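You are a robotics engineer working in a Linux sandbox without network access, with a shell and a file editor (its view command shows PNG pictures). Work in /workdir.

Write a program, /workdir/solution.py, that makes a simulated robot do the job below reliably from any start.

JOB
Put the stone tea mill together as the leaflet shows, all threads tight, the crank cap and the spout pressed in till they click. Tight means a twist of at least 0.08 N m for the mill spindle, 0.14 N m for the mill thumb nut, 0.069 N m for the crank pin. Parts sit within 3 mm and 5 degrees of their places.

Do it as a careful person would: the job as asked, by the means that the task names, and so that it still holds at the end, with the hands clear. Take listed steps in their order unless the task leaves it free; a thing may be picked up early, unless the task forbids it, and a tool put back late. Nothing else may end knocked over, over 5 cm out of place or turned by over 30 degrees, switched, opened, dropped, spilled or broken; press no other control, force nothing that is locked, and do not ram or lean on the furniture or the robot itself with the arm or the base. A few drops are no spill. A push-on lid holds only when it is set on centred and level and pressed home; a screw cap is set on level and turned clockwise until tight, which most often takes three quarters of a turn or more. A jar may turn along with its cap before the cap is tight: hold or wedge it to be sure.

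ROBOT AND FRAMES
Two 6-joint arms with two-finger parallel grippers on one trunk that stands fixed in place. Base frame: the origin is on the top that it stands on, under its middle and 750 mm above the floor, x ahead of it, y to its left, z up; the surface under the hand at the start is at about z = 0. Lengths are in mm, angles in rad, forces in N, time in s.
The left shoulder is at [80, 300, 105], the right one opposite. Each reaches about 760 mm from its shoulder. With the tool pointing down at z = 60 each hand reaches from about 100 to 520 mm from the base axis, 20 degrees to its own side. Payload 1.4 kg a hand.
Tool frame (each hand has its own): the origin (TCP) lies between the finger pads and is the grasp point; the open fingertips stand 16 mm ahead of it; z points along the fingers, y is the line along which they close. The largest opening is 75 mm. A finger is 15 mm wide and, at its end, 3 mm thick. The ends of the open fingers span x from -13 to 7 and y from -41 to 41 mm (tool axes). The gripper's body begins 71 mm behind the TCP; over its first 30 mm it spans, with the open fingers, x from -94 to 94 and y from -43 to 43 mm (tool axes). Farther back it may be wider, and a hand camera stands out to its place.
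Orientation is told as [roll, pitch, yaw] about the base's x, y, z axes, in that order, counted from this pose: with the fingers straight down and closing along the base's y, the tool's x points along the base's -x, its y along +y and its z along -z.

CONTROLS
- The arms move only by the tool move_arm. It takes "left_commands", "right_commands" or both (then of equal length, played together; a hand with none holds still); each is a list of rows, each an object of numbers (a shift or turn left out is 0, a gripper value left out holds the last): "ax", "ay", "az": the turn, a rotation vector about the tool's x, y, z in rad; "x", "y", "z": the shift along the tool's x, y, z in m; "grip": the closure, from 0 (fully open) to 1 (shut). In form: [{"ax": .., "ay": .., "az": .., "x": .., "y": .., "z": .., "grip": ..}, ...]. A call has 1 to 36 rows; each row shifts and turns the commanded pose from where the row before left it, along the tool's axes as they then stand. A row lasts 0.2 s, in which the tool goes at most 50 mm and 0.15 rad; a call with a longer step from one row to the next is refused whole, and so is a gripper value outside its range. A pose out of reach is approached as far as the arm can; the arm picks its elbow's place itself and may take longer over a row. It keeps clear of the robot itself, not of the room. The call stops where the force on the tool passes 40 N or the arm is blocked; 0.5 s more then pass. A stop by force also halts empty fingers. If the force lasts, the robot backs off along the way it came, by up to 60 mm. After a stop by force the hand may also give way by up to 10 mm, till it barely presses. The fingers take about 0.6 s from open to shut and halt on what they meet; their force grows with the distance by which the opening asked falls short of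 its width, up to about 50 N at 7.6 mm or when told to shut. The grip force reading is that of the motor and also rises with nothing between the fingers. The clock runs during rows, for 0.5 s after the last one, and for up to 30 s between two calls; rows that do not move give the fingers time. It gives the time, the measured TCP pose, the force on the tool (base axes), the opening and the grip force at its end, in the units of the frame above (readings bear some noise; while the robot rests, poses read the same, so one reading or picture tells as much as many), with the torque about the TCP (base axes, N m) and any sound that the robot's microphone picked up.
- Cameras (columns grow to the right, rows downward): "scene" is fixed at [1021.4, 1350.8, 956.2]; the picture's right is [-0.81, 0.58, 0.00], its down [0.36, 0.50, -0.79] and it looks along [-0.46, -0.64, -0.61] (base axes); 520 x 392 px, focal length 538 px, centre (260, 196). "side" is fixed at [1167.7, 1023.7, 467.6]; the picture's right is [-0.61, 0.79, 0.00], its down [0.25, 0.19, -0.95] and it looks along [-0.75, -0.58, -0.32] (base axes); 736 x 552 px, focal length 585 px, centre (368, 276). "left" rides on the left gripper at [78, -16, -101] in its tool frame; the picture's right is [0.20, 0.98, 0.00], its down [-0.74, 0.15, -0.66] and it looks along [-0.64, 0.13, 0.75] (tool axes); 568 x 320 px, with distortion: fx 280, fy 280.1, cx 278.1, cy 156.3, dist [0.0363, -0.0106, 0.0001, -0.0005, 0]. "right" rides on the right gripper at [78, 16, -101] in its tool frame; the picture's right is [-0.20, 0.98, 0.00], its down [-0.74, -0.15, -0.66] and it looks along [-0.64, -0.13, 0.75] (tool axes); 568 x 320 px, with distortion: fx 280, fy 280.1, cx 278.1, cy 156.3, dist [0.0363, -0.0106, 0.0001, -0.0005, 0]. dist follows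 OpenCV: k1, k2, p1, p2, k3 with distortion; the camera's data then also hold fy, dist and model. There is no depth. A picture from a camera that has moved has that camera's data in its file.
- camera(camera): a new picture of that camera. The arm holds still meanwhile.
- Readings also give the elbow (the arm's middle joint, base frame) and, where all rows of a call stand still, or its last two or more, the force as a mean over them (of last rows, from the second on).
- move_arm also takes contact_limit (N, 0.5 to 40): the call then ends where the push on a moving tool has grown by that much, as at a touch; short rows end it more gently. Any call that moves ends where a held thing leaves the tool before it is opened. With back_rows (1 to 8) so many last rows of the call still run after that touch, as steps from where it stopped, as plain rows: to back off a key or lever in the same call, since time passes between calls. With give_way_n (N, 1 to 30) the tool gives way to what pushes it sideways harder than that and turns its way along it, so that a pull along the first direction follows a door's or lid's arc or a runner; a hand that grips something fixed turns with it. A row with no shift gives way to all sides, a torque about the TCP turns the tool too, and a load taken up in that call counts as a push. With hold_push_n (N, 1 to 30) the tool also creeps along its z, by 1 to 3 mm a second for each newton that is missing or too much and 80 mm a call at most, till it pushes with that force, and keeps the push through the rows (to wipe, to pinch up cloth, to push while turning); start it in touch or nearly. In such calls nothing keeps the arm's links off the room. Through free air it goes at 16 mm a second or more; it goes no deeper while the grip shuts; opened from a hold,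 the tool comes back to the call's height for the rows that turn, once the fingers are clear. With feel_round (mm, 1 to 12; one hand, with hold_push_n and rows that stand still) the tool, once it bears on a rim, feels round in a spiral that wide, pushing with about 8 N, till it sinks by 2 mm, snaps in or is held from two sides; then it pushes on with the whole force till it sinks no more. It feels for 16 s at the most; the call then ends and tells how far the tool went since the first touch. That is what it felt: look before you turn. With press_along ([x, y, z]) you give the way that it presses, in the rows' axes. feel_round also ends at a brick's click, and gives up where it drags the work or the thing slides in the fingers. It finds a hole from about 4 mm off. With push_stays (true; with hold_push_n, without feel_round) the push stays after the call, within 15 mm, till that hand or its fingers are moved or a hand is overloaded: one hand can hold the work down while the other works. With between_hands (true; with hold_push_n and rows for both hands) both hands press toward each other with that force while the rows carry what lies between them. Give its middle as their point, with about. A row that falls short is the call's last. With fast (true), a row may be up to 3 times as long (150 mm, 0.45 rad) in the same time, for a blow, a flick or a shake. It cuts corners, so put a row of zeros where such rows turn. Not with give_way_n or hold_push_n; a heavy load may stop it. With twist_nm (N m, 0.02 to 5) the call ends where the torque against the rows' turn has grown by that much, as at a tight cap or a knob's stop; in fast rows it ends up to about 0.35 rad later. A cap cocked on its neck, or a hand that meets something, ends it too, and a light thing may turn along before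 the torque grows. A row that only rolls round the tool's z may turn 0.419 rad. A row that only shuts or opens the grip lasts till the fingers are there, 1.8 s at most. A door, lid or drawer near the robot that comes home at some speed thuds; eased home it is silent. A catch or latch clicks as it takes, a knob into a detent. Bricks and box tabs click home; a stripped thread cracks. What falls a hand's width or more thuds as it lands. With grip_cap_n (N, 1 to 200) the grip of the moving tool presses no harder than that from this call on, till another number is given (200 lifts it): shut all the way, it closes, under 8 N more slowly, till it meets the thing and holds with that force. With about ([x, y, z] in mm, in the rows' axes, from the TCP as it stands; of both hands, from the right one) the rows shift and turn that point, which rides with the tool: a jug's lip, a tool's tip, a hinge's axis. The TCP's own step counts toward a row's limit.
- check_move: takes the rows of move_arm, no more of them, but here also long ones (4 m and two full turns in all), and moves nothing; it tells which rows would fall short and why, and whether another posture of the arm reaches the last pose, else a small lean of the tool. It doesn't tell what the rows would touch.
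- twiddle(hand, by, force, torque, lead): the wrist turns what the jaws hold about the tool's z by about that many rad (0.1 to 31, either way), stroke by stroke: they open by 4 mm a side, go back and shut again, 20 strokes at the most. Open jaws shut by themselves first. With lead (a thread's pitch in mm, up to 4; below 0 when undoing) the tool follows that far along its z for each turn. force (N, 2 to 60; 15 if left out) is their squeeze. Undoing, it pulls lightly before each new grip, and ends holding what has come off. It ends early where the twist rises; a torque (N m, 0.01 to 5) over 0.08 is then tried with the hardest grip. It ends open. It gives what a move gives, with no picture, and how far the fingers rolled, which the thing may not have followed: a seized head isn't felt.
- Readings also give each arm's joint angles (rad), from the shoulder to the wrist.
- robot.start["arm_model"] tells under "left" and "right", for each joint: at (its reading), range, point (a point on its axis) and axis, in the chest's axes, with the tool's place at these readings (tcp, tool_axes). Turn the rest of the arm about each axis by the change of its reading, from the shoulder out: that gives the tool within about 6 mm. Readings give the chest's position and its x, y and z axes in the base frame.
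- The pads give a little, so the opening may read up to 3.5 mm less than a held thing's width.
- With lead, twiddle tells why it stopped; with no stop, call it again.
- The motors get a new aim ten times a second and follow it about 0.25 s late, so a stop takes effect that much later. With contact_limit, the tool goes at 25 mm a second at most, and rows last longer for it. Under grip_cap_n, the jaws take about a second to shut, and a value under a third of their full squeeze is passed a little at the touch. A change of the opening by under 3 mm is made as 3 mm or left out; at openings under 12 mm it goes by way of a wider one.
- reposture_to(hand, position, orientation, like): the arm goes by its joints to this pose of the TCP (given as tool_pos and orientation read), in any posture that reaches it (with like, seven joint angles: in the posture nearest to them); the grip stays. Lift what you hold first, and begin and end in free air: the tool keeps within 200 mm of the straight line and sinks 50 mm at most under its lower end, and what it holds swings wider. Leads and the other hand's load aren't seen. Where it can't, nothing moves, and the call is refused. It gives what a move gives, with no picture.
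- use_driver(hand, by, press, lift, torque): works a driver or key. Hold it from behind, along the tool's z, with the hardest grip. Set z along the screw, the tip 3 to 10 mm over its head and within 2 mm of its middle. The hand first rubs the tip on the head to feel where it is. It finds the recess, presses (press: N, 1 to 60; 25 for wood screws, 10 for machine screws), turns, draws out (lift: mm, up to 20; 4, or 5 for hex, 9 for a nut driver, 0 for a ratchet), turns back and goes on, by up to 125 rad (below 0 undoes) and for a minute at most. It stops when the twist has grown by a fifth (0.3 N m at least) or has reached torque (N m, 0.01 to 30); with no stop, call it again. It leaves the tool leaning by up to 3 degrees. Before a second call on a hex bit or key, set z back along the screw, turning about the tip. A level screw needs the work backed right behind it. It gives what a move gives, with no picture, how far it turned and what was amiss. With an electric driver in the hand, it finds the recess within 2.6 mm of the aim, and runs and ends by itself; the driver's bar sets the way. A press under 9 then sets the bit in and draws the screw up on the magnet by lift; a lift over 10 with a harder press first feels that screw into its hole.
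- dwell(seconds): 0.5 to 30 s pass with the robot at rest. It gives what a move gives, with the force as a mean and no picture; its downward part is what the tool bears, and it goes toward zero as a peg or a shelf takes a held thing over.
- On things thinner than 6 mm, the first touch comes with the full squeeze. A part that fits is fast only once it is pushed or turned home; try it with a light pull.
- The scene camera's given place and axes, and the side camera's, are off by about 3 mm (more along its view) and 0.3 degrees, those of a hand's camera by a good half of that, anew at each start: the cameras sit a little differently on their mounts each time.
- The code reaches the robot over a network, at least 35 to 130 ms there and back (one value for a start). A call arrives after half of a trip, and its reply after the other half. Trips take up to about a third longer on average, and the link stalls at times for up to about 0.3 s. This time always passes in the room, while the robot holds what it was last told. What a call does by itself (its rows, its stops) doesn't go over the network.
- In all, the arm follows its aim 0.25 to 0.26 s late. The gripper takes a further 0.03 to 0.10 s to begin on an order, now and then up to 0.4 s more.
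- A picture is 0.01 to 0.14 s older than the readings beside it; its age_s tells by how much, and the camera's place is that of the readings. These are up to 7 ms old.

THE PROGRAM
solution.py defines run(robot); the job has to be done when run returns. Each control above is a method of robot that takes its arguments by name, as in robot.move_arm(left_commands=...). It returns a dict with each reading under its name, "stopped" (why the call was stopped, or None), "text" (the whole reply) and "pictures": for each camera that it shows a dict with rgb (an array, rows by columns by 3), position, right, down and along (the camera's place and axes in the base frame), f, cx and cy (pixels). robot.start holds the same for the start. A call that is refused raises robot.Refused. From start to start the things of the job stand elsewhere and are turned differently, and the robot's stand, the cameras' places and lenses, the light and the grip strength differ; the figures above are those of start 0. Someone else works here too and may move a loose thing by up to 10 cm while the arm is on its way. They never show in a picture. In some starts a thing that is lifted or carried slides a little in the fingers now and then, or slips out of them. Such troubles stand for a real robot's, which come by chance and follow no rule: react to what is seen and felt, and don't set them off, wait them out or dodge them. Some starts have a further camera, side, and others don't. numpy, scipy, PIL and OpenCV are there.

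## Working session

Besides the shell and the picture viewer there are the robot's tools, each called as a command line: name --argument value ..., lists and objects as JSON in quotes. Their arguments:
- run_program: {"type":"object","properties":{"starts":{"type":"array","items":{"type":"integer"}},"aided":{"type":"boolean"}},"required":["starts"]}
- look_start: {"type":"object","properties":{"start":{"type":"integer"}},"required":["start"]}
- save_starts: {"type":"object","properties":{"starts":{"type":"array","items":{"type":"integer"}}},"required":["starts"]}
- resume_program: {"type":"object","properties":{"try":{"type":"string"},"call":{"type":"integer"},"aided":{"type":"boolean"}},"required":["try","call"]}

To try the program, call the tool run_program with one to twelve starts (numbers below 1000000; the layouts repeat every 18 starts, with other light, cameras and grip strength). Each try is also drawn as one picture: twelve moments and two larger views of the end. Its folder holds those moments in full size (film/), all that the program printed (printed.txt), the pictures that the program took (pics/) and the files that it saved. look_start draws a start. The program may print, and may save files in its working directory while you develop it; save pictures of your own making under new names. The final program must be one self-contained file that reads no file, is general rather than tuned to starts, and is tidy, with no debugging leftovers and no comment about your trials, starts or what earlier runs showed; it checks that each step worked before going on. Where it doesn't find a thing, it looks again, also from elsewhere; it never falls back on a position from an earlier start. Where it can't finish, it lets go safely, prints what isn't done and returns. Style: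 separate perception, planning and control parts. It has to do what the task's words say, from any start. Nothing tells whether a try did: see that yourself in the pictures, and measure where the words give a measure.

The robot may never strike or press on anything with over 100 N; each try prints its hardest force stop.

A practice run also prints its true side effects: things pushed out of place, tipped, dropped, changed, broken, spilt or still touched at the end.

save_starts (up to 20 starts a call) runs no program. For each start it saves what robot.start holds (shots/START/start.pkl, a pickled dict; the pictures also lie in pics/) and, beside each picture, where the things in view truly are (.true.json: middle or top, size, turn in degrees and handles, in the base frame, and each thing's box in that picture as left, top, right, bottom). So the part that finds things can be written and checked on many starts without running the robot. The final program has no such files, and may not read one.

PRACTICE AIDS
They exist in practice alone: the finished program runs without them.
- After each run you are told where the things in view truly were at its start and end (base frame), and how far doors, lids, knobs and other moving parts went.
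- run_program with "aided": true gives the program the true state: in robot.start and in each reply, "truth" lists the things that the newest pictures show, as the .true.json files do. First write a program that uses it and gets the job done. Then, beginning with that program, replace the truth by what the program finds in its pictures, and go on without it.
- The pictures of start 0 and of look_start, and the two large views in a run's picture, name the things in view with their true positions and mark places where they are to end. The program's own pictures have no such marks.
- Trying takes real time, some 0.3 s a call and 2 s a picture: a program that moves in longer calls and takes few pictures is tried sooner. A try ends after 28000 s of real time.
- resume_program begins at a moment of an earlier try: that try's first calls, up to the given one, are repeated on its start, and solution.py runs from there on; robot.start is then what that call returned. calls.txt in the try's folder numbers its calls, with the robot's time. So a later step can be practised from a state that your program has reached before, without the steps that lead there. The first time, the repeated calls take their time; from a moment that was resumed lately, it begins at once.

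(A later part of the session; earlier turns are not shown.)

```bash
cd /workdir; cat src/60_job.py
```

```text
# ======================================================================================================
# The job
# ======================================================================================================

class Skills:
    """Looking and moving about. One arm works at a time, while the other rests."""

    GOOD = 0.5
    SLIDE = np.array([2.0, 0.15, 2.5, 0.004, 0.04, 0.004])

    def __init__(self, robot):
        self.robot, self.scene = robot, Scene()
        self.arms, self.active = [Arm(robot, side, self.scene) for side in ("left", "right")], None
        self.overhead = Frame(self.scene.estimate)
        self.overhead.put(None, picture_pose(robot.start["pictures"]["scene"]), spread(3, 5, 0.005, 0.005))
        self.finder = Finder(self.scene, [(0, 0)] + [arm.kinematics.base for arm in self.arms])
        self.planner = Planner(self.scene, self.arms, self.finder)
        self.mill, self.runner, self.crank = (self.scene[name] for name in ("mill base", "runner stone", "crank"))
        self.glances = Counter()

    # ---- looking -------------------------------------------------------------------------------------

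    def calibrate(self, arm, view):
        """Fit the open fingers, which tells where the camera sits on the hand."""
        hand, view.hand, arm.fingers.shape = view.hand, None, finger_shape(arm.gap)
        self.scene.observe(view, [arm.fingers], 0.55)
        view.hand = hand

    def guesses(self, thing):
        """Allow for a slight chance move of a thing, and list the larger ones that it may have made."""
        if isinstance(thing.parent, Tool):
            thing.loosen(0.08 * self.SLIDE, shift(*PAD))
            return [partial(thing.loosen, self.SLIDE, shift(*PAD), np.r_[0, 0, 0, 0, swing, 0])
                    for swing in (0, 0.1, -0.1, 0.2, -0.2, 0.3, -0.3)]
        if thing is self.crank:
            self.runner.loosen(spread(0, 0, 0, 0.02))
            return [partial(self.runner.loosen, spread(0, 0, 0, 0.05), None, np.r_[0, 0, 0, 0, 0, swing])
                    for swing in (0.1, -0.1, 0.22, -0.22, 0.34, -0.34)]
        thing.loosen(spread(0.5, 0.03, 0, 0.005 * (thing.name in TURNED)))
        return [partial(thing.loosen, spread(3.5, 0.1, 0, 0.03 * (thing.name in TURNED)), None,
                        np.r_[0, 0, 0, 0, 0, swing]) for swing in [0] + [np.pi] * (thing.name == SPOUT)]

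    def look(self, arm, *needed):
        """Take a picture and fit all that it shows; the needed things have to be found in it."""
        scene, view = self.scene, arm.view()
        guesses = {thing: self.guesses(thing) for thing in needed}
        groups = {thing: [thing] for thing in needed}
        if self.crank in needed:
            groups[self.crank] += [rider for rider in scene.family(self.crank)[1:] if rider not in needed]
        others = [thing for thing in scene.in_view(view)
                  if thing not in sum(groups.values(), []) and not thing.rides_on(arm.tool)]
        for thing, share in scene.observe(view, others, self.GOOD).items():
            if share < 0.2 and not thing.parent and self.finder.shown(view, thing) > 0.95:
                self.doubt(thing)
        for thing in needed:
            held = thing.parent is arm.tool
            if scene.choose(view, groups[thing], guesses[thing], 0.45) < (0.25 if held else 0.45):
                if not held:
                    self.doubt(thing)
                raise Trouble(f"the {thing.name} isn't where it was")
        return view

    def bearers(self, thing):
        """The crank, if the thing goes round with it."""
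        return [self.crank] * (thing is self.crank or thing.rides_on(self.crank))

    def doubt(self, thing):
        """Have a thing searched for again. One on a peg may have been moved with its board."""
        if thing.parent is self.scene["peg board"]:
            self.doubt(thing.parent)
        thing.trust = Thing.LOST if thing.parent and thing is not self.crank else Thing.SIGHTED
        self.glances[thing] = 0

    def look_out(self, arm, tool):
        loaded = any(thing.parent is arm.tool for thing in self.scene.found)
        self.travel(arm, tool, None if loaded else FULL_GAP)

    def inspect(self, thing):
        """Look at a thing from a place that shows it well."""
        arm, tool = self.planner.close_up([(thing, thing.pose)], self.active)
        self.look_out(arm, tool)
        self.look(arm, thing)

    def leads(self, wanted):
        """The things that deserve a closer look, each with the pose at which to look for it."""
        leads = [(thing, thing.pose) for thing in self.scene.found
                 if thing.trust == Thing.SIGHTED and self.glances[thing] < (1 if thing.name in BYSTANDERS else 3)]
        for thing in wanted:
            haunts = [host.pose @ local for host, local in thing.haunts if not host.lost]
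            if thing.trust == Thing.LOST and self.glances[thing] < len(haunts):
                leads.append((thing, haunts[self.glances[thing]]))
        return sorted(leads, key=lambda lead: (lead[0].name in BYSTANDERS, self.glances[lead[0]]))

    def survey(self, wanted):
        """Look round, from ever new places, until the wanted things are found and nothing is in doubt."""
        table = table_points(self.arms)
        seen, overhead_turn = np.zeros(len(table)), 4 if self.active else 0
        for count in range(30):
            lost, leads = [thing for thing in wanted if thing.lost], self.leads(wanted)
            if not lost and not leads:
                return
            if count == overhead_turn:
                self.park()
                self.finder.scan(View(self.robot.camera(camera="scene")["pictures"]["scene"], self.overhead))
                continue
            if leads:
                self.glances[leads[0][0]] += 1
                arm, tool = self.planner.close_up(leads, self.active)
            else:
                middles = [thing.pose[:3, 3] for thing in lost + [self.mill] if thing.known][:1]
                worths = 0.05 + sum(1 / (1 + ((table - middle) ** 2).sum(1) / 200 ** 2) for middle in middles)
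                detail = 0.9 if min(thing.size for thing in lost) < 60 else 0.4
                arm, tool, shown = self.planner.viewpoint(table, worths + 0 * seen, seen, detail, self.active)
                if np.maximum(shown - seen, 0).sum() < 8:
                    return
                seen = np.maximum(seen, shown)
            arm.failures.append((tool, 1.0))
            with suppress(Blocked):
                self.look_out(arm, tool)
            self.finder.scan(self.active.view())

    # ---- moving about --------------------------------------------------------------------------------

    def travel(self, arm, goal, gap=None, then=None):
        """Go to a pose by a clear way, if the robot can follow it and go on from there to the pose then."""
        if self.active not in (None, arm):
            self.park()
        self.active, arm.aim = arm, goal if then is None else then
        onward = [] if then is None else [arm.tool.reading_for(then)]
        for stops in itertools.islice(self.planner.room(arm).route(goal, max(gap or 0, arm.gap)), 5):
            commands = arm.joint_path(stops)
            if arm.allows(commands + onward):
                row = sum(separation(commands[0], command)[0] < 40 for command in commands[:-1][:6])
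                return arm.play(commands, {} if gap is None else {row: gap})
        raise Blocked(f"the {arm.side} arm has no clear way")

    def park(self):
        if self.active:
            self.travel(self.active, rest_pose(self.active))
        self.active = None

    def reach_for(self, arm, thing, grasp, gap):
        """Bring the open hand round a thing; grasp is the tool's pose in the thing's frame."""
        planned = thing.pose @ grasp
        self.travel(arm, self.planner.room(arm).backed(planned, 70), gap, planned)
        self.calibrate(arm, self.look(arm, *self.bearers(thing), thing))
        distance, angle = separation(planned, thing.pose @ grasp)
        if distance > 15 or angle > 15 * DEG:
            raise Trouble(f"the {thing.name} lies otherwise than planned")
        arm.go(thing.pose @ grasp @ shift(z=-26))
        self.look(arm, thing)
        arm.go(thing.pose @ grasp @ shift(z=-6))
        arm.go(thing.pose @ grasp)
        arm.settle(thing.pose @ grasp, PAD, 1.3, 1.3, 2)

    def let_go(self, arm, gap):
        if arm.lift:
            arm.play(arm.bearing(0.0))
        arm.tool.load = 0.0
        arm.open(gap)
        arm.go(self.planner.room(arm).backed(arm.pose, 50), 15)


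class Assembly(Skills):
    """The leaflet's steps. Each raises Trouble where it goes wrong, and can be taken up again from there."""

    ATTEMPTS = 7
    PROBES = ((0, 0), (0, 0), (1.5, 0), (-1.5, 0), (0, 1.5), (0, -1.5), (3, 0), (-3, 0))

    def __init__(self, robot):
        super().__init__(robot)
        self.done, self.turned = set(), 0.0

    # ---- carrying ------------------------------------------------------------------------------------

    def pick(self, step, arm, grasp):
        thing = self.scene[step.name]
        self.reach_for(arm, thing, grasp, opening(step))
        thing.handled = True
        arm.close(step.force)
        if not arm.spans(step.width):
            self.doubt(thing)
            raise Trouble(f"the fingers missed the {thing.name}")
        support, askew = thing.parent, np.arcsin(grasp[2, 1])
        thing.hand_to(arm.tool, spread(0.4, 0.3, 0.01, 0))
        thing.loosen(np.array([0, 1.5, 0, 0.01 + abs(askew) / 2, 0, 0.01]), shift(*PAD),
                     np.r_[0, 0, 0, -askew / 2, 0, 0])
        thing.loosen(spread(0, 0, 0, 0.02 * (thing.name in TURNED)))
        if support is self.scene["peg board"]:
            support.loosen(spread(1.5, 0, 0, 0.02))
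        self.lift(step, arm)
        self.look(arm, thing)

    def lift(self, step, arm):
        """Take up the held part's weight and raise it straight off what it stands on."""
        thing = self.scene[step.name]
        beside, above, _ = self.misfit(step)
        rise = step.clear - above if beside < 15 else 40 - thing.pose[2, 3] if thing.pose[2, 3] < 25 else 15
        arm.tool.load = step.weight / 6
        start, taut = arm.pose, arm.bearing(step.weight, carry(thing.local, (0, 0, thing.middle[2])))
        arm.play(taut + straight(taut[-1], shift(z=np.clip(rise, 0, 16)) @ taut[-1], 4))
        if rise > 16:
            arm.go(shift(z=rise) @ start)

    def put_down(self, step, arm, stop):
        """Leave the held part on the table."""
        thing = self.scene[step.name]
        self.travel(arm, shift(z=30) @ stop @ inverse(thing.local), then=stop @ inverse(thing.local))
        self.look(arm, thing)
        arm.go(shift(z=8) @ stop @ inverse(thing.local))
        arm.slide((-3 - thing.pose[2, 3]) * UP, 4)
        thing.put(None, upright(*thing.pose[:2, 3], 0, yaw_of(thing.pose)),
                  spread(2.5, 0.3, 0.002, 0.03 * (thing.name in TURNED)))
        self.let_go(arm, release(step))

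    def set_on(self, step, arm, landing):
        """Lower the held part onto its seat. Where it stops at the mouth, probe round about."""
        thing, host = self.scene[step.name], self.scene[step.host]

        def goal(height, aside=(0, 0)):
            tool = self.planner.seat(step) @ shift(step.out, 0, height) @ landing @ inverse(thing.local)
            back = unit(tool[:3, 0] * (1, 1, 0))
            return shift(*aside[0] * back + aside[1] * np.cross(UP, back)) @ tool

        def line_up(tool, tolerance):
            arm.go(tool)
            arm.settle(tool, thing.local[:3, 3], tolerance, 2.5)

        def lower(height, pace):
            arm.slide((height - self.misfit(step)[1]) * UP, pace)

        self.travel(arm, goal(step.clear), then=goal(step.rest))
        self.look(arm, thing, self.mill, *self.bearers(host))
        if step.clear > step.mouth + 20:
            line_up(goal(step.clear - 4), 2.0)
        for aside in self.PROBES:
            line_up(goal(step.mouth + 6), 1.5)
            self.look(arm, thing, *self.bearers(host))
            line_up(goal(step.mouth + 3, aside), 0.7)
            lower(step.mouth - 8, 3)
            if step.snug:
                self.push(arm, thing.local[:3, 3], lambda force: force >= 16 and self.misfit(step)[1] > 5.5)
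                if self.clicked(step) or self.misfit(step)[1] < 3 and self.misfit(step)[0] < 4:
                    break
            elif self.misfit(step)[1] < step.mouth - 2.2:
                if step.out:
                    arm.slide(-(step.out + 3) * self.mill.pose[:3, 0], 2)
                lower(step.rest - 4, 6)
                break
        else:
            raise Trouble(f"the {thing.name} doesn't go on the {host.name}")
        thing.hand_to(host, spread(0.7, 2, 0.015, 0.01 * (thing.name in TURNED)))
        self.let_go(arm, release(step))

    def misfit(self, step):
        """How far a part lies beside its seat and above it, and how much it tilts."""
        here = inverse(self.planner.seat(step)) @ self.scene[step.name].pose
        return np.hypot(*here[:2, 3]), here[2, 3], tilt_of(here)

    def seated(self, step):
        thing, (beside, above, tilt) = self.scene[step.name], self.misfit(step)
        slack = 2 if step.finish == "press" else 1
        return thing.parent is self.scene[step.host] and (self.clicked(step) or (
            beside < 4.5 and -4 < above < step.rest + 3.5 * slack and tilt < 5 * DEG * slack))

    def clicked(self, step):
        return step.finish == "press" and any(arm.clicked for arm in self.arms)

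    def bring(self, step):
        """Take a part to its seat, by way of the table where no single grasp serves."""
        thing, seat = self.scene[step.name], (self.scene[step.host], shift(*step.seat) @ shift(z=step.rest))
        self.turned = 0.0
        for _ in range(4):
            stop = None
            if thing.rides_on(Tool):
                arm, = (arm for arm in self.arms if arm.tool is thing.parent)
            else:
                transfer = self.planner.transfer(step)
                arm, stop = transfer.arm, transfer.stop
                self.pick(step, arm, transfer.grasp)
            landing = self.planner.landing(step, arm) if stop is None else None
            if landing is None:
                self.put_down(step, arm, self.planner.put_aside(step, arm) if stop is None else stop)
                continue
            thing.haunts = [seat] + [haunt for haunt in thing.haunts if haunt[0] is not seat[0]]
            self.set_on(step, arm, landing)
            self.look(arm, *self.bearers(thing), thing)
            if self.seated(step):
                return
            break
        raise Trouble(f"the {thing.name} isn't on its seat")

    # ---- turning and pressing ------------------------------------------------------------------------

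    @staticmethod
    def arc(arm, place, grasp, start, end, angle=0.14):
        """Commands that swing the hand round the upright axis through a place."""
        lag = (arm.command - arm.tool.reading)[2, 3]
        azimuths = np.linspace(start, end, 2 + int(abs(end - start) / angle))[1:]
        return [shift(z=lag) @ arm.tool.reading_for(upright(*place, azimuth) @ grasp) for azimuth in azimuths]

    def take_for_turning(self, step, gap):
        """Bring an open hand round a seated part. Return the arm, the tool's pose at azimuth 0 over the part's
        foot, and the least, the present and the greatest azimuth."""
        thing = self.scene[step.name]
        arm, lean, *ends = self.planner.strokes(step)
        grasp, middle = hold(step.tip, lean), np.mean(ends)
        self.reach_for(arm, thing, inverse(thing.pose) @ upright(*thing.pose[:3, 3], middle) @ grasp, gap)
        for k, way in enumerate((-1, 1)):
            while not arm.allows(self.arc(arm, thing.pose[:3, 3], grasp, middle, ends[k] + 0.05 * way)):
                ends[k] -= 0.15 * way
                if (ends[k] - middle) * way < 0:
                    raise Blocked(f"the {arm.side} arm can't turn the {thing.name}")
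        return arm, grasp, ends[0], middle, ends[1]

    def screw(self, step):
        """Turn a part stroke by stroke until it is down and the twist has stayed high for three strokes."""
        thing, gap = self.scene[step.name], step.width + 18
        arm, grasp, low, middle, high = self.take_for_turning(step, gap)

        def tool(azimuth):
            return upright(*thing.pose[:3, 3], azimuth) @ grasp

        def azimuth():
            return middle + wrap(yaw_of(arm.pose @ inverse(grasp)) - middle)

        start, firm = middle, 0
        for count in range(20 + int(50 / (high - low))):
            arm.close(step.force)
            if not arm.spans(step.width):
                self.doubt(thing)
                raise Trouble(f"the fingers missed the {thing.name}")
            end = max(low, start - 0.45) if firm else low
            why = arm.attempt([arm.command] + self.arc(arm, thing.pose[:3, 3], grasp, start, end),
                              **({} if firm else dict(twist_nm=0.12)))
            if why and "torque" not in why:
                raise Blocked(f"the {arm.side} arm {why}")
            turned = start - azimuth()
            self.turned += turned
            firm = firm + 1 if why or arm.sense("ft_torque")[2] > 0.13 else 0
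            if not firm and self.misfit(step)[1] > 0:
                thing.nominal = shift(z=-0.9 * turned / (2 * np.pi)) @ thing.nominal
            if count % 4 == 0 or firm:
                thing.loosen(spread(0.3, 0.5, 0.005, 0))
                self.look(arm, *self.bearers(thing))
            if firm >= 3:
                if self.turned > 5.5 * 2 * np.pi or self.misfit(step)[1] < 1.5:
                    return self.let_go(arm, release(step))
                firm = 0
            arm.open(gap)
            start = min(high, azimuth() + 0.45) if firm else high
            arm.play(straight(arm.command, arm.command_for(tool(azimuth())))
                     + self.arc(arm, thing.pose[:3, 3], grasp, azimuth(), start, 0.25), fast=True)
            arm.settle(tool(start), PAD, 2.2, 1.5, 1)
        raise Trouble(f"the {thing.name} doesn't get tight")

    def align(self, step):
        """Turn the runner by its hub until the crank points away from the spout."""
        for _ in range(6):
            self.inspect(self.crank)
            miss = wrap(yaw_of(self.mill.pose) - yaw_of(self.runner.pose))
            if abs(miss) < (6 if step is RUNNER else 2.5) * DEG:
                return
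            arm, grasp, low, middle, high = self.take_for_turning(RUNNER, opening(RUNNER))
            swing, place = np.clip(miss, low - high, high - low), self.runner.pose[:3, 3]
            start = np.clip(middle, low - min(swing, 0), high - max(swing, 0))
            arm.play([arm.command] + self.arc(arm, place, grasp, middle, start))
            arm.close(45)
            self.runner.loosen(spread(0.3, 0.2, 0.003, 0.05), twist=np.r_[0, 0, 0, 0, 0, 0.93 * swing])
            arm.play(self.arc(arm, place, grasp, start, start + swing))
            arm.open(opening(RUNNER))
            arm.play(self.arc(arm, place, grasp, start + swing, middle))
            self.let_go(arm, opening(RUNNER))
        raise Trouble("the crank doesn't turn")

    def swing(self, step):
        """Where no hand can bring the part in level, push the mill round by its board's front corner."""
        for _ in range(3):
            angle = self.planner.swing(step)
            if abs(angle) < DEG or self.scene[step.name].rides_on(Tool):
                return
            self.shove(angle)

    def shove(self, angle):
        mill, way = self.mill, np.sign(angle)
        arm, tool = self.planner.shove(angle)
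        goal, lever = yaw_of(mill.pose) + angle, CORNER[0] - PIVOT[0, 3]
        self.travel(arm, self.planner.room(arm).backed(shift(z=20) @ mill.pose @ tool, 30), 0.0, mill.pose @ tool)
        self.look(arm, mill)
        arm.go(shift(z=20) @ mill.pose @ tool)
        arm.go(mill.pose @ tool, 8)
        arm.settle(mill.pose @ tool, TIP, 3, 1.5)
        for count in range(10 + int(abs(angle) * lever / 5)):
            if way * wrap(goal - yaw_of(mill.pose)) < DEG:
                break
            tip = carry(inverse(mill.pose) @ arm.pose, TIP)
            ahead = pose(mill.pose[:3, :3]) @ shift(0.5 * (CORNER[0] - tip[0]), 10 * way, 0.5 * (CORNER[2] - tip[2]))
            arm.play(straight(arm.command, shift(*ahead[:3, 3]) @ arm.command, 4))
            depth = max(way * carry(inverse(mill.pose) @ arm.pose, TIP)[1] + CORNER[1] + 5, 0)
            mill.loosen(spread(0.15 * depth, 0, 0, 0.4 * depth / lever), mill.local @ PIVOT,
                        np.r_[0, 0, 0, 0, 0, way * depth / lever])
            self.look(arm, mill)
        arm.slide(arm.tool.reading[:3, 3] - arm.command[:3, 3] - 12 * way * mill.pose[:3, 1])
        arm.slide(25 * UP)
        self.inspect(mill)

    @staticmethod
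    def push(arm, point, enough=lambda force: False):
        """Press down at a point of the tool, harder and harder, until it clicks."""
        for force in range(4, 49, 4):
            if arm.clicked or arm.attempt(arm.bearing(-force, point)) or enough(force):
                break
        arm.attempt(arm.bearing(0.0))

    def press(self, step):
        """Push a part home with the shut fingertips."""
        thing = self.scene[step.name]
        if not self.clicked(step):
            arm, tool = self.planner.poke(step)
            above = self.planner.seat(step) @ shift(z=20) @ tool
            self.travel(arm, self.planner.room(arm).backed(above, 25), 0.0, self.planner.seat(step) @ tool)
            self.look(arm, *self.bearers(thing), thing)
            above = self.planner.seat(step) @ shift(z=14) @ tool
            arm.go(above)
            arm.settle(above, TIP, 1.0, 3)
            arm.go(self.planner.seat(step) @ tool, 5)
            self.push(arm, TIP)
            arm.slide(20 * UP)
            arm.go(self.planner.room(arm).backed(arm.pose, 30))
            thing.loosen(spread(1, 2, 0.03, 0))
            self.look(arm, *self.bearers(thing), thing)
        if not self.clicked(step):
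            raise Trouble(f"the {thing.name} doesn't click")

    # ---- the steps -----------------------------------------------------------------------------------

    def work(self, step):
        """Do what is left of a step."""
        thing = self.scene[step.name]
        self.survey([self.mill, thing])
        for needed in (self.mill, thing):
            if needed.lost:
                raise Trouble(f"the {needed.name} isn't to be found")
        if self.seated(step):
            self.inspect(thing)
        if not self.seated(step):
            self.done.discard(step)
            if step.prepare and not thing.rides_on(Tool):
                getattr(self, step.prepare)(step)
            self.bring(step)
        if step not in self.done:
            if step.finish:
                getattr(self, step.finish)(step)
            turn_left = yaw_of(thing.local) * (step is RUNNER)
            thing.put(thing.parent, upright(*step.seat, turn_left), spread(0.4, 0.4, 0.004, 0.02 * (step is RUNNER)))
            self.done.add(step)

    def recover(self, step, trouble):
        """Get the working hand clear, and note what has become of the part."""
        arm, thing = self.active, self.scene[step.name]
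        if arm is None:
            return
        if arm.aim is not None:
            arm.failures.append((arm.aim, 2 * BARRED if isinstance(trouble, Blocked) else 2.0))
        held = thing.parent is arm.tool
        if held:
            if arm.spans(step.width) and "left the tool" not in str(trouble):
                return self.lift(step, arm)
            thing.put(None, shift(*thing.pose[:2, 3]), np.zeros(6))
            thing.trust, self.glances[thing] = Thing.LOST, 0
        if held or self.planner.room(arm).judge(arm.pose[None], FULL_GAP)[0][0] < 25:
            self.let_go(arm, max(arm.gap, release(step)))

    def fit(self, step):
        """Work at a step until it is done. Return what stands in the way, or None."""
        trouble = None
        for arm in self.arms:
            arm.failures, arm.clicked = [], False
        for _ in range(self.ATTEMPTS):
            try:
                return self.work(step)
            except Trouble as caught:
                trouble = caught
                with suppress(Trouble):
                    self.recover(step, trouble)
        return trouble

    def leave(self):
        """Put down what is still held, and take the hands away."""
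        for step in STEPS:
            for arm in self.arms:
                if self.scene[step.name].parent is arm.tool:
                    with suppress(Trouble):
                        self.put_down(step, arm, self.planner.put_aside(step, arm))
        with suppress(Trouble):
            self.park()

    def run(self):
        for arm in self.arms:
            arm.play(straight(arm.command, rest_pose(arm)))
        with suppress(Trouble):
            self.survey(list(self.scene.things.values()))
        loose = tuple(step for step in STEPS[7:] if not step.finish)
        for step in STEPS + loose:
            trouble = self.fit(step)
            if trouble:
                self.done.discard(step)
                print(f"Stopped at the {step.name}: {trouble}.")
                break
        self.leave()
        missing = [step.name for step in STEPS if step not in self.done]
        print("Not fitted: " + ", ".join(missing) + "." if missing else "The mill is put together.")


def run(robot):
    Assembly(robot).run()
```

```bash
cd /workdir; cat src/00_head.py src/10_geometry.py src/20_models.py src/25_kinematics.py
```

```text
"""Assemble the stone tea mill in the leaflet's order.

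Perception fits edge models of the parts to the pictures and keeps one Kalman estimate of all poses and
of the arms' own errors. Planning picks an arm, a lean and a clear path for each step. Control moves,
feels and checks. Lengths are in mm, angles in rad, forces in N.
"""
import itertools
import re
from collections import Counter
from contextlib import contextmanager, suppress
from dataclasses import dataclass
from functools import cached_property, partial

import cv2
import numpy as np
from scipy.spatial import ConvexHull, Delaunay
from scipy.spatial.transform import Rotation

UP = np.array([0.0, 0.0, 1.0])
DOWN = np.diag([-1.0, 1.0, -1.0])
DEG = np.pi / 180


class Trouble(Exception):
    """A step did not go as it should."""


class Blocked(Trouble):
    """An arm could not make a move."""
# ======================================================================================================
# Geometry
# ======================================================================================================

def turn(vector):
    return Rotation.from_rotvec(np.asarray(vector, float)).as_matrix()


def turn_vector(matrix):
    return Rotation.from_matrix(matrix).as_rotvec()


def pose(axes=None, place=(0, 0, 0)):
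    result = np.eye(4)
    result[:3, 3] = place
    if axes is not None:
        result[:3, :3] = axes
    return result


def shift(x=0.0, y=0.0, z=0.0):
    return pose(None, (x, y, z))


def upright(x=0.0, y=0.0, z=0.0, yaw=0.0):
    return pose(turn(UP * yaw), (x, y, z))


def nudge(twist):
    return pose(turn(twist[3:]), twist[:3])


def inverse(frame):
    return pose(frame[:3, :3].T, -frame[:3, :3].T @ frame[:3, 3])


def carry(frame, points):
    return np.asarray(points, float) @ frame[:3, :3].T + frame[:3, 3]


def adjoint(frame):
    """The matrix that takes a twist (shift, turn) in this frame to one about the base's origin."""
    axes = frame[:3, :3]
    return np.block([[axes, np.cross(frame[:3, 3], axes.T).T], [np.zeros((3, 3)), axes]])


def blend(start, end, share):
    axes = turn(share * turn_vector(end[:3, :3] @ start[:3, :3].T)) @ start[:3, :3]
    return pose(axes, start[:3, 3] + share * (end[:3, 3] - start[:3, 3]))


def separation(start, end):
    """The distance and the angle between two poses."""
    return (np.linalg.norm(end[:3, 3] - start[:3, 3]),
            np.linalg.norm(turn_vector(start[:3, :3].T @ end[:3, :3])))


def straight(start, end, step=30.0, angle=0.12):
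    """Poses along the straight way from start (left out) to end."""
    length, swing = separation(start, end)
    count = int(max(1, np.ceil(length / step), np.ceil(swing / angle)))
    return [blend(start, end, k / count) for k in range(1, count + 1)]


def yaw_of(frame):
    return np.arctan2(frame[1, 0] - frame[0, 1], frame[0, 0] + frame[1, 1])


def tilt_of(frame):
    return np.arccos(np.clip(frame[2, 2], -1, 1))


def wrap(angle):
    return (angle + np.pi) % (2 * np.pi) - np.pi


def unit(vectors):
    return vectors / (np.linalg.norm(vectors, axis=-1, keepdims=True) + 1e-12)


def line_points(start, end, step):
    """Points spread along a line, with its direction at each."""
    count = max(1, int(np.linalg.norm(end - start) / step + 0.37))
    shares = (np.arange(count) + 0.5) / count
    return start + shares[:, None] * (end - start), np.tile(unit(end - start), (count, 1))


def ball_round(points):
    """The middle and the radius of a ball that holds the points."""
    middle = (points.min(0) + points.max(0)) / 2
    return middle, np.linalg.norm(points - middle, axis=1).max()


class Lathe:
    """A turned solid, given by its (radius, height) profile from the foot up the outside.

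    rings and sides pick the profile's corners and stretches that show as edges, tints overrides the colour
    of single stretches, and gap leaves out the rings' sector around +x.
    """

    def __init__(self, colour, profile, rings=None, sides=None, at=(0, 0), gap=0.0, tints=None, shiny=False):
        self.profile = np.array(profile, float)
        self.at = np.array([*at, 0.0])
        self.gap, self.shiny = gap, shiny
        steps = np.diff(self.profile, axis=0)
        self.rising = np.flatnonzero(steps[:, 1] > 0)
        self.rings = np.flatnonzero(self.profile[:, 0] > 0) if rings is None else rings
        self.sides = self.rising if sides is None else sides
        shade = np.where(steps[:, 1] < 0, 0.3, 0.55)
        light = shade + (1 - shade) * np.maximum(-unit(steps)[:, 0], 0)
        self.colours = light[:, None] * np.array(colour, float)
        for index, tint in (tints or {}).items():
            self.colours[index] = tint
        angles = np.arange(8) * np.pi / 4
        self.corners = np.vstack([np.c_[r * np.cos(angles), r * np.sin(angles), np.full(8, z)]
                                  for r, z in self.profile if r > 0]) + self.at
        self.middle, self.size = ball_round(self.corners)

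    def curves(self, eye, step):
        """The edges as seen from eye, each as points and tangents."""
        for radius, height in self.profile[self.rings]:
            count = max(12, int(2 * np.pi * radius / step))
            angles = (np.arange(count) + 0.5) * 2 * np.pi / count - np.pi
            angles = angles[np.abs(angles) >= self.gap]
            cos, sin = np.cos(angles), np.sin(angles)
            yield np.c_[radius * cos, radius * sin, height + 0 * cos] + self.at, np.c_[-sin, cos, 0 * cos]
        x, y, z = eye - self.at
        for index in self.sides:
            (r0, z0), (r1, z1) = self.profile[index:index + 2]
            cosine = (r0 - (r1 - r0) / (z1 - z0) * (z0 - z)) / max(np.hypot(x, y), 1e-6)
            if abs(cosine) < 0.98:
                for angle in np.arctan2(y, x) + np.arccos(cosine) * np.array([1, -1]):
                    out = np.array([np.cos(angle), np.sin(angle), 0])
                    yield line_points(self.at + r0 * out + z0 * UP, self.at + r1 * out + z1 * UP, step)

    def hit(self, eye, rays):
        """How far along each ray the surface is met, and its colour there."""
        x, y, z = eye - self.at
        rise = np.where(np.abs(rays[:, 2]) < 1e-9, 1e-9, rays[:, 2])
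        flat, mixed, square = rays[:, 0] ** 2 + rays[:, 1] ** 2, x * rays[:, 0] + y * rays[:, 1], x * x + y * y
        reach = np.full((len(self.profile) - 1, len(rays)), np.inf)
        for index, ((r0, z0), (r1, z1)) in enumerate(zip(self.profile, self.profile[1:])):
            if z0 == z1:
                t = (z0 - z) / rise
                r2 = square + t * (2 * mixed + t * flat)
                reach[index] = np.where((t > 0) & ((r2 - r0 * r0) * (r2 - r1 * r1) <= 0), t, np.inf)
                continue
            slope = (r1 - r0) / (z1 - z0)
            radius = r0 + slope * (z - z0)
            a, b = flat - (slope * rise) ** 2, mixed - radius * slope * rise
            a = np.where(np.abs(a) < 1e-9, 1e-9, a)
            disc = b * b - a * (square - radius ** 2)
            root = np.sqrt(np.maximum(disc, 0))
            for t in ((-b - root) / a, (-b + root) / a):
                height = z + t * rise
                met = (disc > 0) & (t > 0) & ((height - z0) * (height - z1) <= 0)
                reach[index] = np.where(met, np.minimum(reach[index], t), reach[index])
        return reach.min(0), self.colours[reach.argmin(0)]

    def distance(self, points):
        """How far each point lies outside the solid's envelope."""
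        radial = np.hypot(points[..., 0] - self.at[0], points[..., 1] - self.at[1])
        result = np.full(radial.shape, np.inf)
        for index in self.rising:
            (r0, z0), (r1, z1) = self.profile[index:index + 2]
            out, over = radial - max(r0, r1), np.maximum(z0 - points[..., 2], points[..., 2] - z1)
            result = np.minimum(result, np.where((out > 0) & (over > 0), np.hypot(out, over),
                                                 np.maximum(out, over)))
        return result


class Hull:
    """A convex solid, given by its corners; lines picks the pairs of them that show as edges."""

    shiny = False

    def __init__(self, colour, corners, lines=()):
        self.corners, self.lines = np.array(corners, float), lines
        self.middle, self.size = ball_round(self.corners)
        self.planes = np.unique(np.round(ConvexHull(self.corners).equations, 6), axis=0)
        self.colours = (0.55 + 0.45 * np.maximum(self.planes[:, 2], 0))[:, None] * np.array(colour, float)

    def curves(self, eye, step):
        return (line_points(self.corners[a], self.corners[b], step) for a, b in self.lines)

    def hit(self, eye, rays):
        facing = rays @ self.planes[:, :3].T
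        facing = np.where(np.abs(facing) < 1e-9, 1e-9, facing)
        t = -(self.planes[:, :3] @ eye + self.planes[:, 3]) / facing
        entries = np.where(facing < 0, t, -np.inf)
        entry, leave = entries.max(1), np.where(facing > 0, t, np.inf).min(1)
        return np.where((entry < leave) & (entry > 0), entry, np.inf), self.colours[entries.argmax(1)]

    def distance(self, points):
        return (points @ self.planes[:, :3].T + self.planes[:, 3]).max(-1)


TOP_LINES = ((4, 5), (5, 6), (6, 7), (7, 4))


def box(colour, xs, ys, zs, lines=TOP_LINES):
    outline = ((xs[0], ys[0]), (xs[1], ys[0]), (xs[1], ys[1]), (xs[0], ys[1]))
    return Hull(colour, [(x, y, z) for z in zs for x, y in outline], lines)
# ======================================================================================================
# What the things look like. Each stands on its origin; the mill's origin is under its axis, +x to the bowl.
# ======================================================================================================

STONE, WOOD, BRASS, STEEL = (165, 172, 178), (225, 180, 120), (215, 170, 55), (200, 203, 210)
COPPER, CLAY, ROSEWOOD, CHINA = (205, 105, 50), (175, 105, 90), (150, 80, 70), (205, 208, 200)
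BAMBOO, BLACK, PAPER, TABLE = (200, 185, 105), (30, 30, 33), (225, 225, 220), (75, 68, 58)
SPOUT = "bamboo spout"


def spout_wall(side):
    outline = ((-32.5, 0), (32.5, 0), (32.5, 4), (13.7, 18), (-32.5, 18))
    return Hull(BAMBOO, [(x, side * y, z) for y in (8, 11) for x, z in outline],
                ((2, 3), (3, 4), (4, 0), (5, 6), (6, 7), (7, 8), (8, 9), (9, 5), (4, 9)))


SHAPES = {
    "mill base": [
        box(WOOD, (-85, 165), (-82, 82), (0, 17.4)),
        Lathe(STONE, [(52, 17.4), (52, 56), (77.5, 62.5), (77.5, 79.6), (70.1, 79.6), (67.4, 68.2), (47.8, 68.2)],
              rings=[0, 2, 3, 4, 5, 6], sides=[0, 2], gap=0.3, tints={5: (130, 135, 140)}),
        Lathe(STONE, [(47.8, 68.2), (47.8, 100), (0, 100)], rings=[1]),
        Lathe(STEEL, [(1.85, 100), (1.85, 110.2), (0, 110.2)], rings=[1], tints={1: (225, 228, 235)}, shiny=True),
        Lathe((175, 135, 85), [(21.3, 17.45), (0, 17.45)], at=(124, 0)),
        box(STONE, (77.5, 87.7), (-13.6, 13.6), (55, 63.3), TOP_LINES[:3])],
    "peg board": [box(WOOD, (-62.3, 62.3), (-97.2, 97.2), (0, 10))],
    "mill spindle": [
        Lathe(STEEL, [(6.85, 0), (6.85, 45), (3, 45), (3, 59.3), (0, 59.3)], rings=[0, 1, 3],
              tints={0: (140, 115, 85), 2: (125, 128, 135)}, shiny=True)],
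    "brass sleeve": [
        Lathe(BRASS, [(10.75, 0), (10.75, 39.8), (7.6, 39.8), (7.6, 0)], rings=[0, 1, 2],
              tints={0: (170, 105, 25), 2: (60, 30, 8)}, shiny=True)],
    "runner stone": [
        Lathe(STONE, [(48, 0), (48, 29.1), (46.3, 31.1), (21.3, 31.1)], rings=[0, 1]),
        Lathe(BRASS, [(21.3, 31.1), (21.3, 46), (16.65, 46), (16.65, 31.1), (11.3, 31.1), (11.3, 46), (8.2, 46),
                      (8.2, 0)], rings=[0, 1, 2, 5, 6], sides=[0],
              tints={0: (130, 110, 45), 2: (40, 30, 8), 3: (40, 30, 8), 4: (60, 48, 15), 6: (40, 30, 8)})],
    "crank": [
        box(WOOD, (-93, -47), (-11.7, 11.7), (8.7, 24),
            ((4, 5), (6, 7), (7, 4), (0, 1), (2, 3), (3, 0), (0, 4), (3, 7))),
        Lathe(STEEL, [(1.9, 24), (1.9, 35), (0, 35)], rings=[1], at=(-80.6, 0), tints={1: (235, 238, 245)},
              shiny=True)],
    "mill thumb nut": [
        Lathe(BRASS, [(7, 0), (7, 4.5), (13, 4.5), (13, 16.6), (11.7, 17), (0, 17)], rings=[2, 3], sides=[2],
              tints={0: (90, 55, 10), 2: (160, 100, 20), 3: (215, 175, 60), 4: (225, 190, 70)})],
    "crank pin": [
        Lathe(STEEL, [(9, 0), (9, 12.3), (5.9, 12.3), (5.9, 56.1), (3, 56.1), (3, 65.1), (0, 65.1)],
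              tints={0: (140, 115, 85), 2: (140, 115, 85), 4: (130, 115, 100)}, shiny=True)],
    "crank grip": [
        Lathe(ROSEWOOD, [(11.8, 0), (11.8, 44), (6.4, 44), (6.4, 0)], rings=[0, 1, 2], tints={2: (35, 18, 15)})],
    "crank cap": [Lathe(BLACK, [(9.8, 0), (9.8, 10.5), (8.75, 13.6), (6, 16), (0, 16)])],
    "copper hopper": [
        Lathe(COPPER, [(25.4, 0), (25.4, 14.3), (30, 30.8), (30, 50), (26.6, 50), (22.6, 0)], rings=[0, 3, 4],
              tints={4: (55, 18, 6)})],
    "hopper lid": [
        Lathe(CLAY, [(26, 0), (26, 7), (30, 7), (30, 12.5), (8, 14.4), (8, 21), (9.8, 21), (9.8, 31), (8.3, 33.2),
                     (0, 33.2)], rings=[2, 3, 4, 7, 8], sides=[2, 4, 6])],
    "powder bowl": [
        Lathe(CHINA, [(19.3, 0), (19.3, 8), (23.5, 9), (27.3, 15.5), (29, 23), (29, 34), (25.6, 34), (25, 18), (17, 9),
                      (0, 9)], rings=[0, 2, 3, 4, 5, 6], sides=[0, 2, 3, 4],
              tints={6: (130, 132, 125), 7: (140, 142, 135), 8: (150, 152, 145)})],
    "powder sieve": [
        Lathe(STEEL, [(24, 0), (24, 6), (29, 6), (29, 18), (26.1, 18), (26.1, 9), (21, 9), (21, 3), (0, 3)],
              rings=[2, 3, 4], sides=[2], tints={0: (60, 60, 62), 2: (70, 68, 68), 4: (130, 133, 140)}, shiny=True)],
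    SPOUT: [spout_wall(1), spout_wall(-1), box((165, 150, 85), (-32.5, 32.5), (-8, 8), (0, 4.3), ((5, 6), (7, 4)))],
    "paper cup": [Lathe(PAPER, [(30, 0), (46.2, 147.5), (45, 147.5), (28, 6), (0, 6)], rings=[0, 1],
                        tints={2: (165, 165, 158)})],
    "leaflet": [Hull(PAPER, [(x, y + back, z) for back in (0, 3) for x, y, z in
                             ((-210.5, -96.5, 4), (210.5, -96.5, 4), (210.5, 53, 266), (-210.5, 53, 266))],
                     ((0, 1), (1, 2), (2, 3), (3, 0)))],
}

# The patch by which a thing is spotted: its colour in the pictures, its middle and its radius.
# A core is a smaller patch of another colour within it.
PATCHES = {
    "leaflet": ((195, 203, 205), (0, -25, 130), 110), "mill base": ((205, 178, 135), (105, 0, 17), 55),
    "peg board": ((205, 178, 135), (0, 0, 10), 60), "runner stone": ((172, 182, 192), (0, 0, 36), 48),
    "paper cup": ((160, 168, 165), (0, 0, 100), 38), "copper hopper": ((72, 35, 14), (0, 0, 33), 25),
    "hopper lid": ((170, 123, 109), (0, 0, 14), 25), "powder bowl": ((165, 176, 177), (0, 0, 25), 24),
    "powder sieve": ((150, 164, 176), (0, 0, 13), 24), SPOUT: ((160, 153, 110), (0, 0, 10), 11),
    "mill spindle": ((148, 128, 98), (0, 0, 25), 7), "brass sleeve": ((155, 115, 55), (0, 0, 22), 10),
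    "mill thumb nut": ((215, 196, 116), (0, 0, 12), 10), "crank pin": ((157, 140, 113), (0, 0, 28), 7),
    "crank grip": ((115, 78, 60), (0, 0, 24), 11), "crank cap": ((70, 72, 75), (0, 0, 9), 8)}
CORES = {"runner stone": ((170, 156, 97), 19)}
SHAPES["other paper cup"], PATCHES["other paper cup"] = SHAPES["paper cup"], PATCHES["paper cup"]

BYSTANDERS = ("leaflet", "paper cup", "other paper cup")
TURNED = ("leaflet", "mill base", "peg board", "runner stone", SPOUT)
PEGS = {"brass sleeve": (34, 68, 10), "crank grip": (34, 0, 10), "crank cap": (34, -68, 10),
        "mill spindle": (-34, 68, 10), "crank pin": (-34, 0, 10), "mill thumb nut": (-34, -68, 10)}

# A finger's sections from the tip back, in the tool's frame: z, the span in x, the thickness.
FINGER = np.array([(15.2, -4.3, 6.3, 2.4), (12, -7.7, 7.2, 2.6), (-2, -19.4, 7.1, 5.2), (-12, -26.1, 7.1, 6.9),
                   (-30, -38.7, 7.7, 13.8), (-52, -88, 7.2, 23.5), (-62, -88, 7.2, 23.5)])
FULL_GAP = 75.0


def finger_shape(gap):
    """The open fingers as their own camera sees them."""
    def section(side, z, back, front, thickness):
        return [(x, side * (gap / 2 + y), z) for x, y in ((back, 0), (front, 0), (front, thickness), (back, 1))]

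    return [Hull(BLACK, section(side, *FINGER[k]) + section(side, *FINGER[k + 1]),
                 [(2, 6)] + [(0, 4)] * (k < 4) + [(0, 1), (1, 2)] * (k == 0))
            for side in (1, -1) for k in range(5)]


def hand_shape(gap, margin=1.5):
    """What the hand hides from its own camera."""
    def section(side, z, back, front, thickness):
        return [(x, side * (gap / 2 + y), z + margin) for x in (back - margin, front + margin)
                for y in (-margin, thickness + margin)]

    return [box(BLACK, (-90, 22), (-70, 70), (-90, -61), ())] + [
        Hull(BLACK, section(side, *near) + section(side, *far))
        for side in (1, -1) for near, far in zip(FINGER[[0, 1, 3, 4, 5]], FINGER[[1, 3, 4, 5, 6]])]


def hand_spheres(gap, mount):
    """The room that a hand takes up, as rows of x, y, z and radius in the tool's frame."""
    camera = mount @ shift(z=-13)
    spheres = [(*camera[:3, 3], 15), (58, 0, -114, 12), (38, 0, -117, 12), (15, 0, -120, 16)]
    spheres += [(*carry(camera, corner), 7) for corner in itertools.product((-7.5, 7.5), repeat=3)]
    spheres += [(x, y, -80, 24) for x in (-72, -44, -14) for y in (-40, 0, 40)]
    spheres += [(-44, 0, z, 40) for z in (-115, -145)]
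    for z in (15.2, 9, 2, -6, -14, -22, -30, -41, -52):
        back, front, thickness = (np.interp(-z, -FINGER[:, 0], column) for column in FINGER.T[1:])
        spheres += [(x, side * (gap / 2 + y), z, -3 * (z > 5)) for side in (1, -1) for y in (0, thickness)
                    for x in np.linspace(back, front, 2 + int((front - back) / 18))]
    return np.array(spheres, float)
class Kinematics:
    """One arm's joints: a turn about the vertical, three pitch joints, the wrist's yaw and the roll."""

    def __init__(self, start, side):
        model = start["arm_model"][side]
        used = [i for i, axis in enumerate(model["axis"]) if np.linalg.norm(axis) > 0.5]
        chest = np.array(start["chest position"], float)
        self.rest = np.array(model["at"], float)[used]
        self.low, self.high = np.array(model["range"], float)[used].T
        self.points = np.array(model["point"], float)[used] + chest
        self.axes = unit(np.array(model["axis"], float)[used])
        self.tool = pose(Rotation.from_matrix(np.array(model["tool_axes"]).T).as_matrix(), model["tcp"] + chest)
        self.base = self.points[0, :2]
        self.level = np.r_[0, self.rest[1:4], np.pi / 2, 0]
        self.level[3] -= turn_vector(self.forward(self.level)[0][:3, :3] @ DOWN)[1]
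        tool, points, axes = self.forward(self.level)
        self.signs = np.sign(axes[range(6), (2, 1, 1, 1, 0, 2)])
        wrist = np.array([points[5, 0], points[5, 1], points[4, 2]])
        self.wrist = carry(inverse(tool), wrist)
        plane = [complex(p[0] - self.base[0], p[2]) for p in (*points[1:4], wrist)]
        self.shoulder, self.links = plane[0], np.diff(plane)

    def forward(self, angles):
        """The tool's pose, and a point on each joint's axis with its direction."""
        frame, points, axes = np.eye(4), [], []
        for point, axis, swing in zip(self.points, self.axes, turn(self.axes * (angles - self.rest)[:, None])):
            points.append(carry(frame, point))
            axes.append(frame[:3, :3] @ axis)
            frame = frame @ pose(swing, point - swing @ point)
        return frame @ self.tool, np.array(points), np.array(axes)

    def solve(self, tools):
        """The joint angles for one pose or many, and how far the elbow is from its limits (below 0: beyond)."""
        x, y, z = np.moveaxis(tools[..., :3, :3] @ self.wrist + tools[..., :3, 3] - (*self.base, 0), -1, 0)
        heading = np.arctan2(y, x)
        m, cos, sin = tools[..., :3, :3] @ DOWN, np.cos(heading)[..., None], np.sin(heading)[..., None]
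        ahead, aside = cos * m[..., 0, :] + sin * m[..., 1, :], cos * m[..., 1, :] - sin * m[..., 0, :]
        pitch, yaw = np.arctan2(ahead[..., 2], m[..., 2, 2]), -np.arcsin(np.clip(aside[..., 2], -1, 1))
        roll = np.arctan2(aside[..., 0], aside[..., 1])
        upper, fore, neck = self.links
        span = np.hypot(x, y) + 1j * z - neck * np.exp(-1j * pitch) - self.shoulder
        cosine = (abs(span) ** 2 - abs(upper) ** 2 - abs(fore) ** 2) / (2 * abs(upper) * abs(fore))
        elbow = np.angle(fore / upper) + np.arccos(np.clip(cosine, -1, 1))
        shoulder = -np.angle(span / (upper + fore * np.exp(-1j * elbow)))
        swings = np.stack([heading, shoulder, elbow, pitch - shoulder - elbow, yaw, roll], -1)
        return self.level + self.signs * swings, 3 * (1 - abs(cosine))

    def margin(self, angles):
        return np.minimum(angles - self.low, self.high - angles).min(-1)

    def spheres(self, angles):
        """The room that the links take up at each row of angles, as x, y, z and radius."""
        swings = (angles - self.level) * self.signs
        bends = np.exp(-1j * np.cumsum(swings[:, 1:4], axis=1))
        joints = self.shoulder + np.c_[np.zeros(len(angles)), np.cumsum(self.links * bends, axis=1)]
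        shares = np.linspace(0.25, 1, 4)
        plane = np.hstack([joints[:, [k]] + shares * (joints[:, [k + 1]] - joints[:, [k]]) for k in range(3)])
        return np.stack([self.base[0] + plane.real * np.cos(swings[:, :1]),
                         self.base[1] + plane.real * np.sin(swings[:, :1]), plane.imag, 0 * plane.imag + 50], -1)
```

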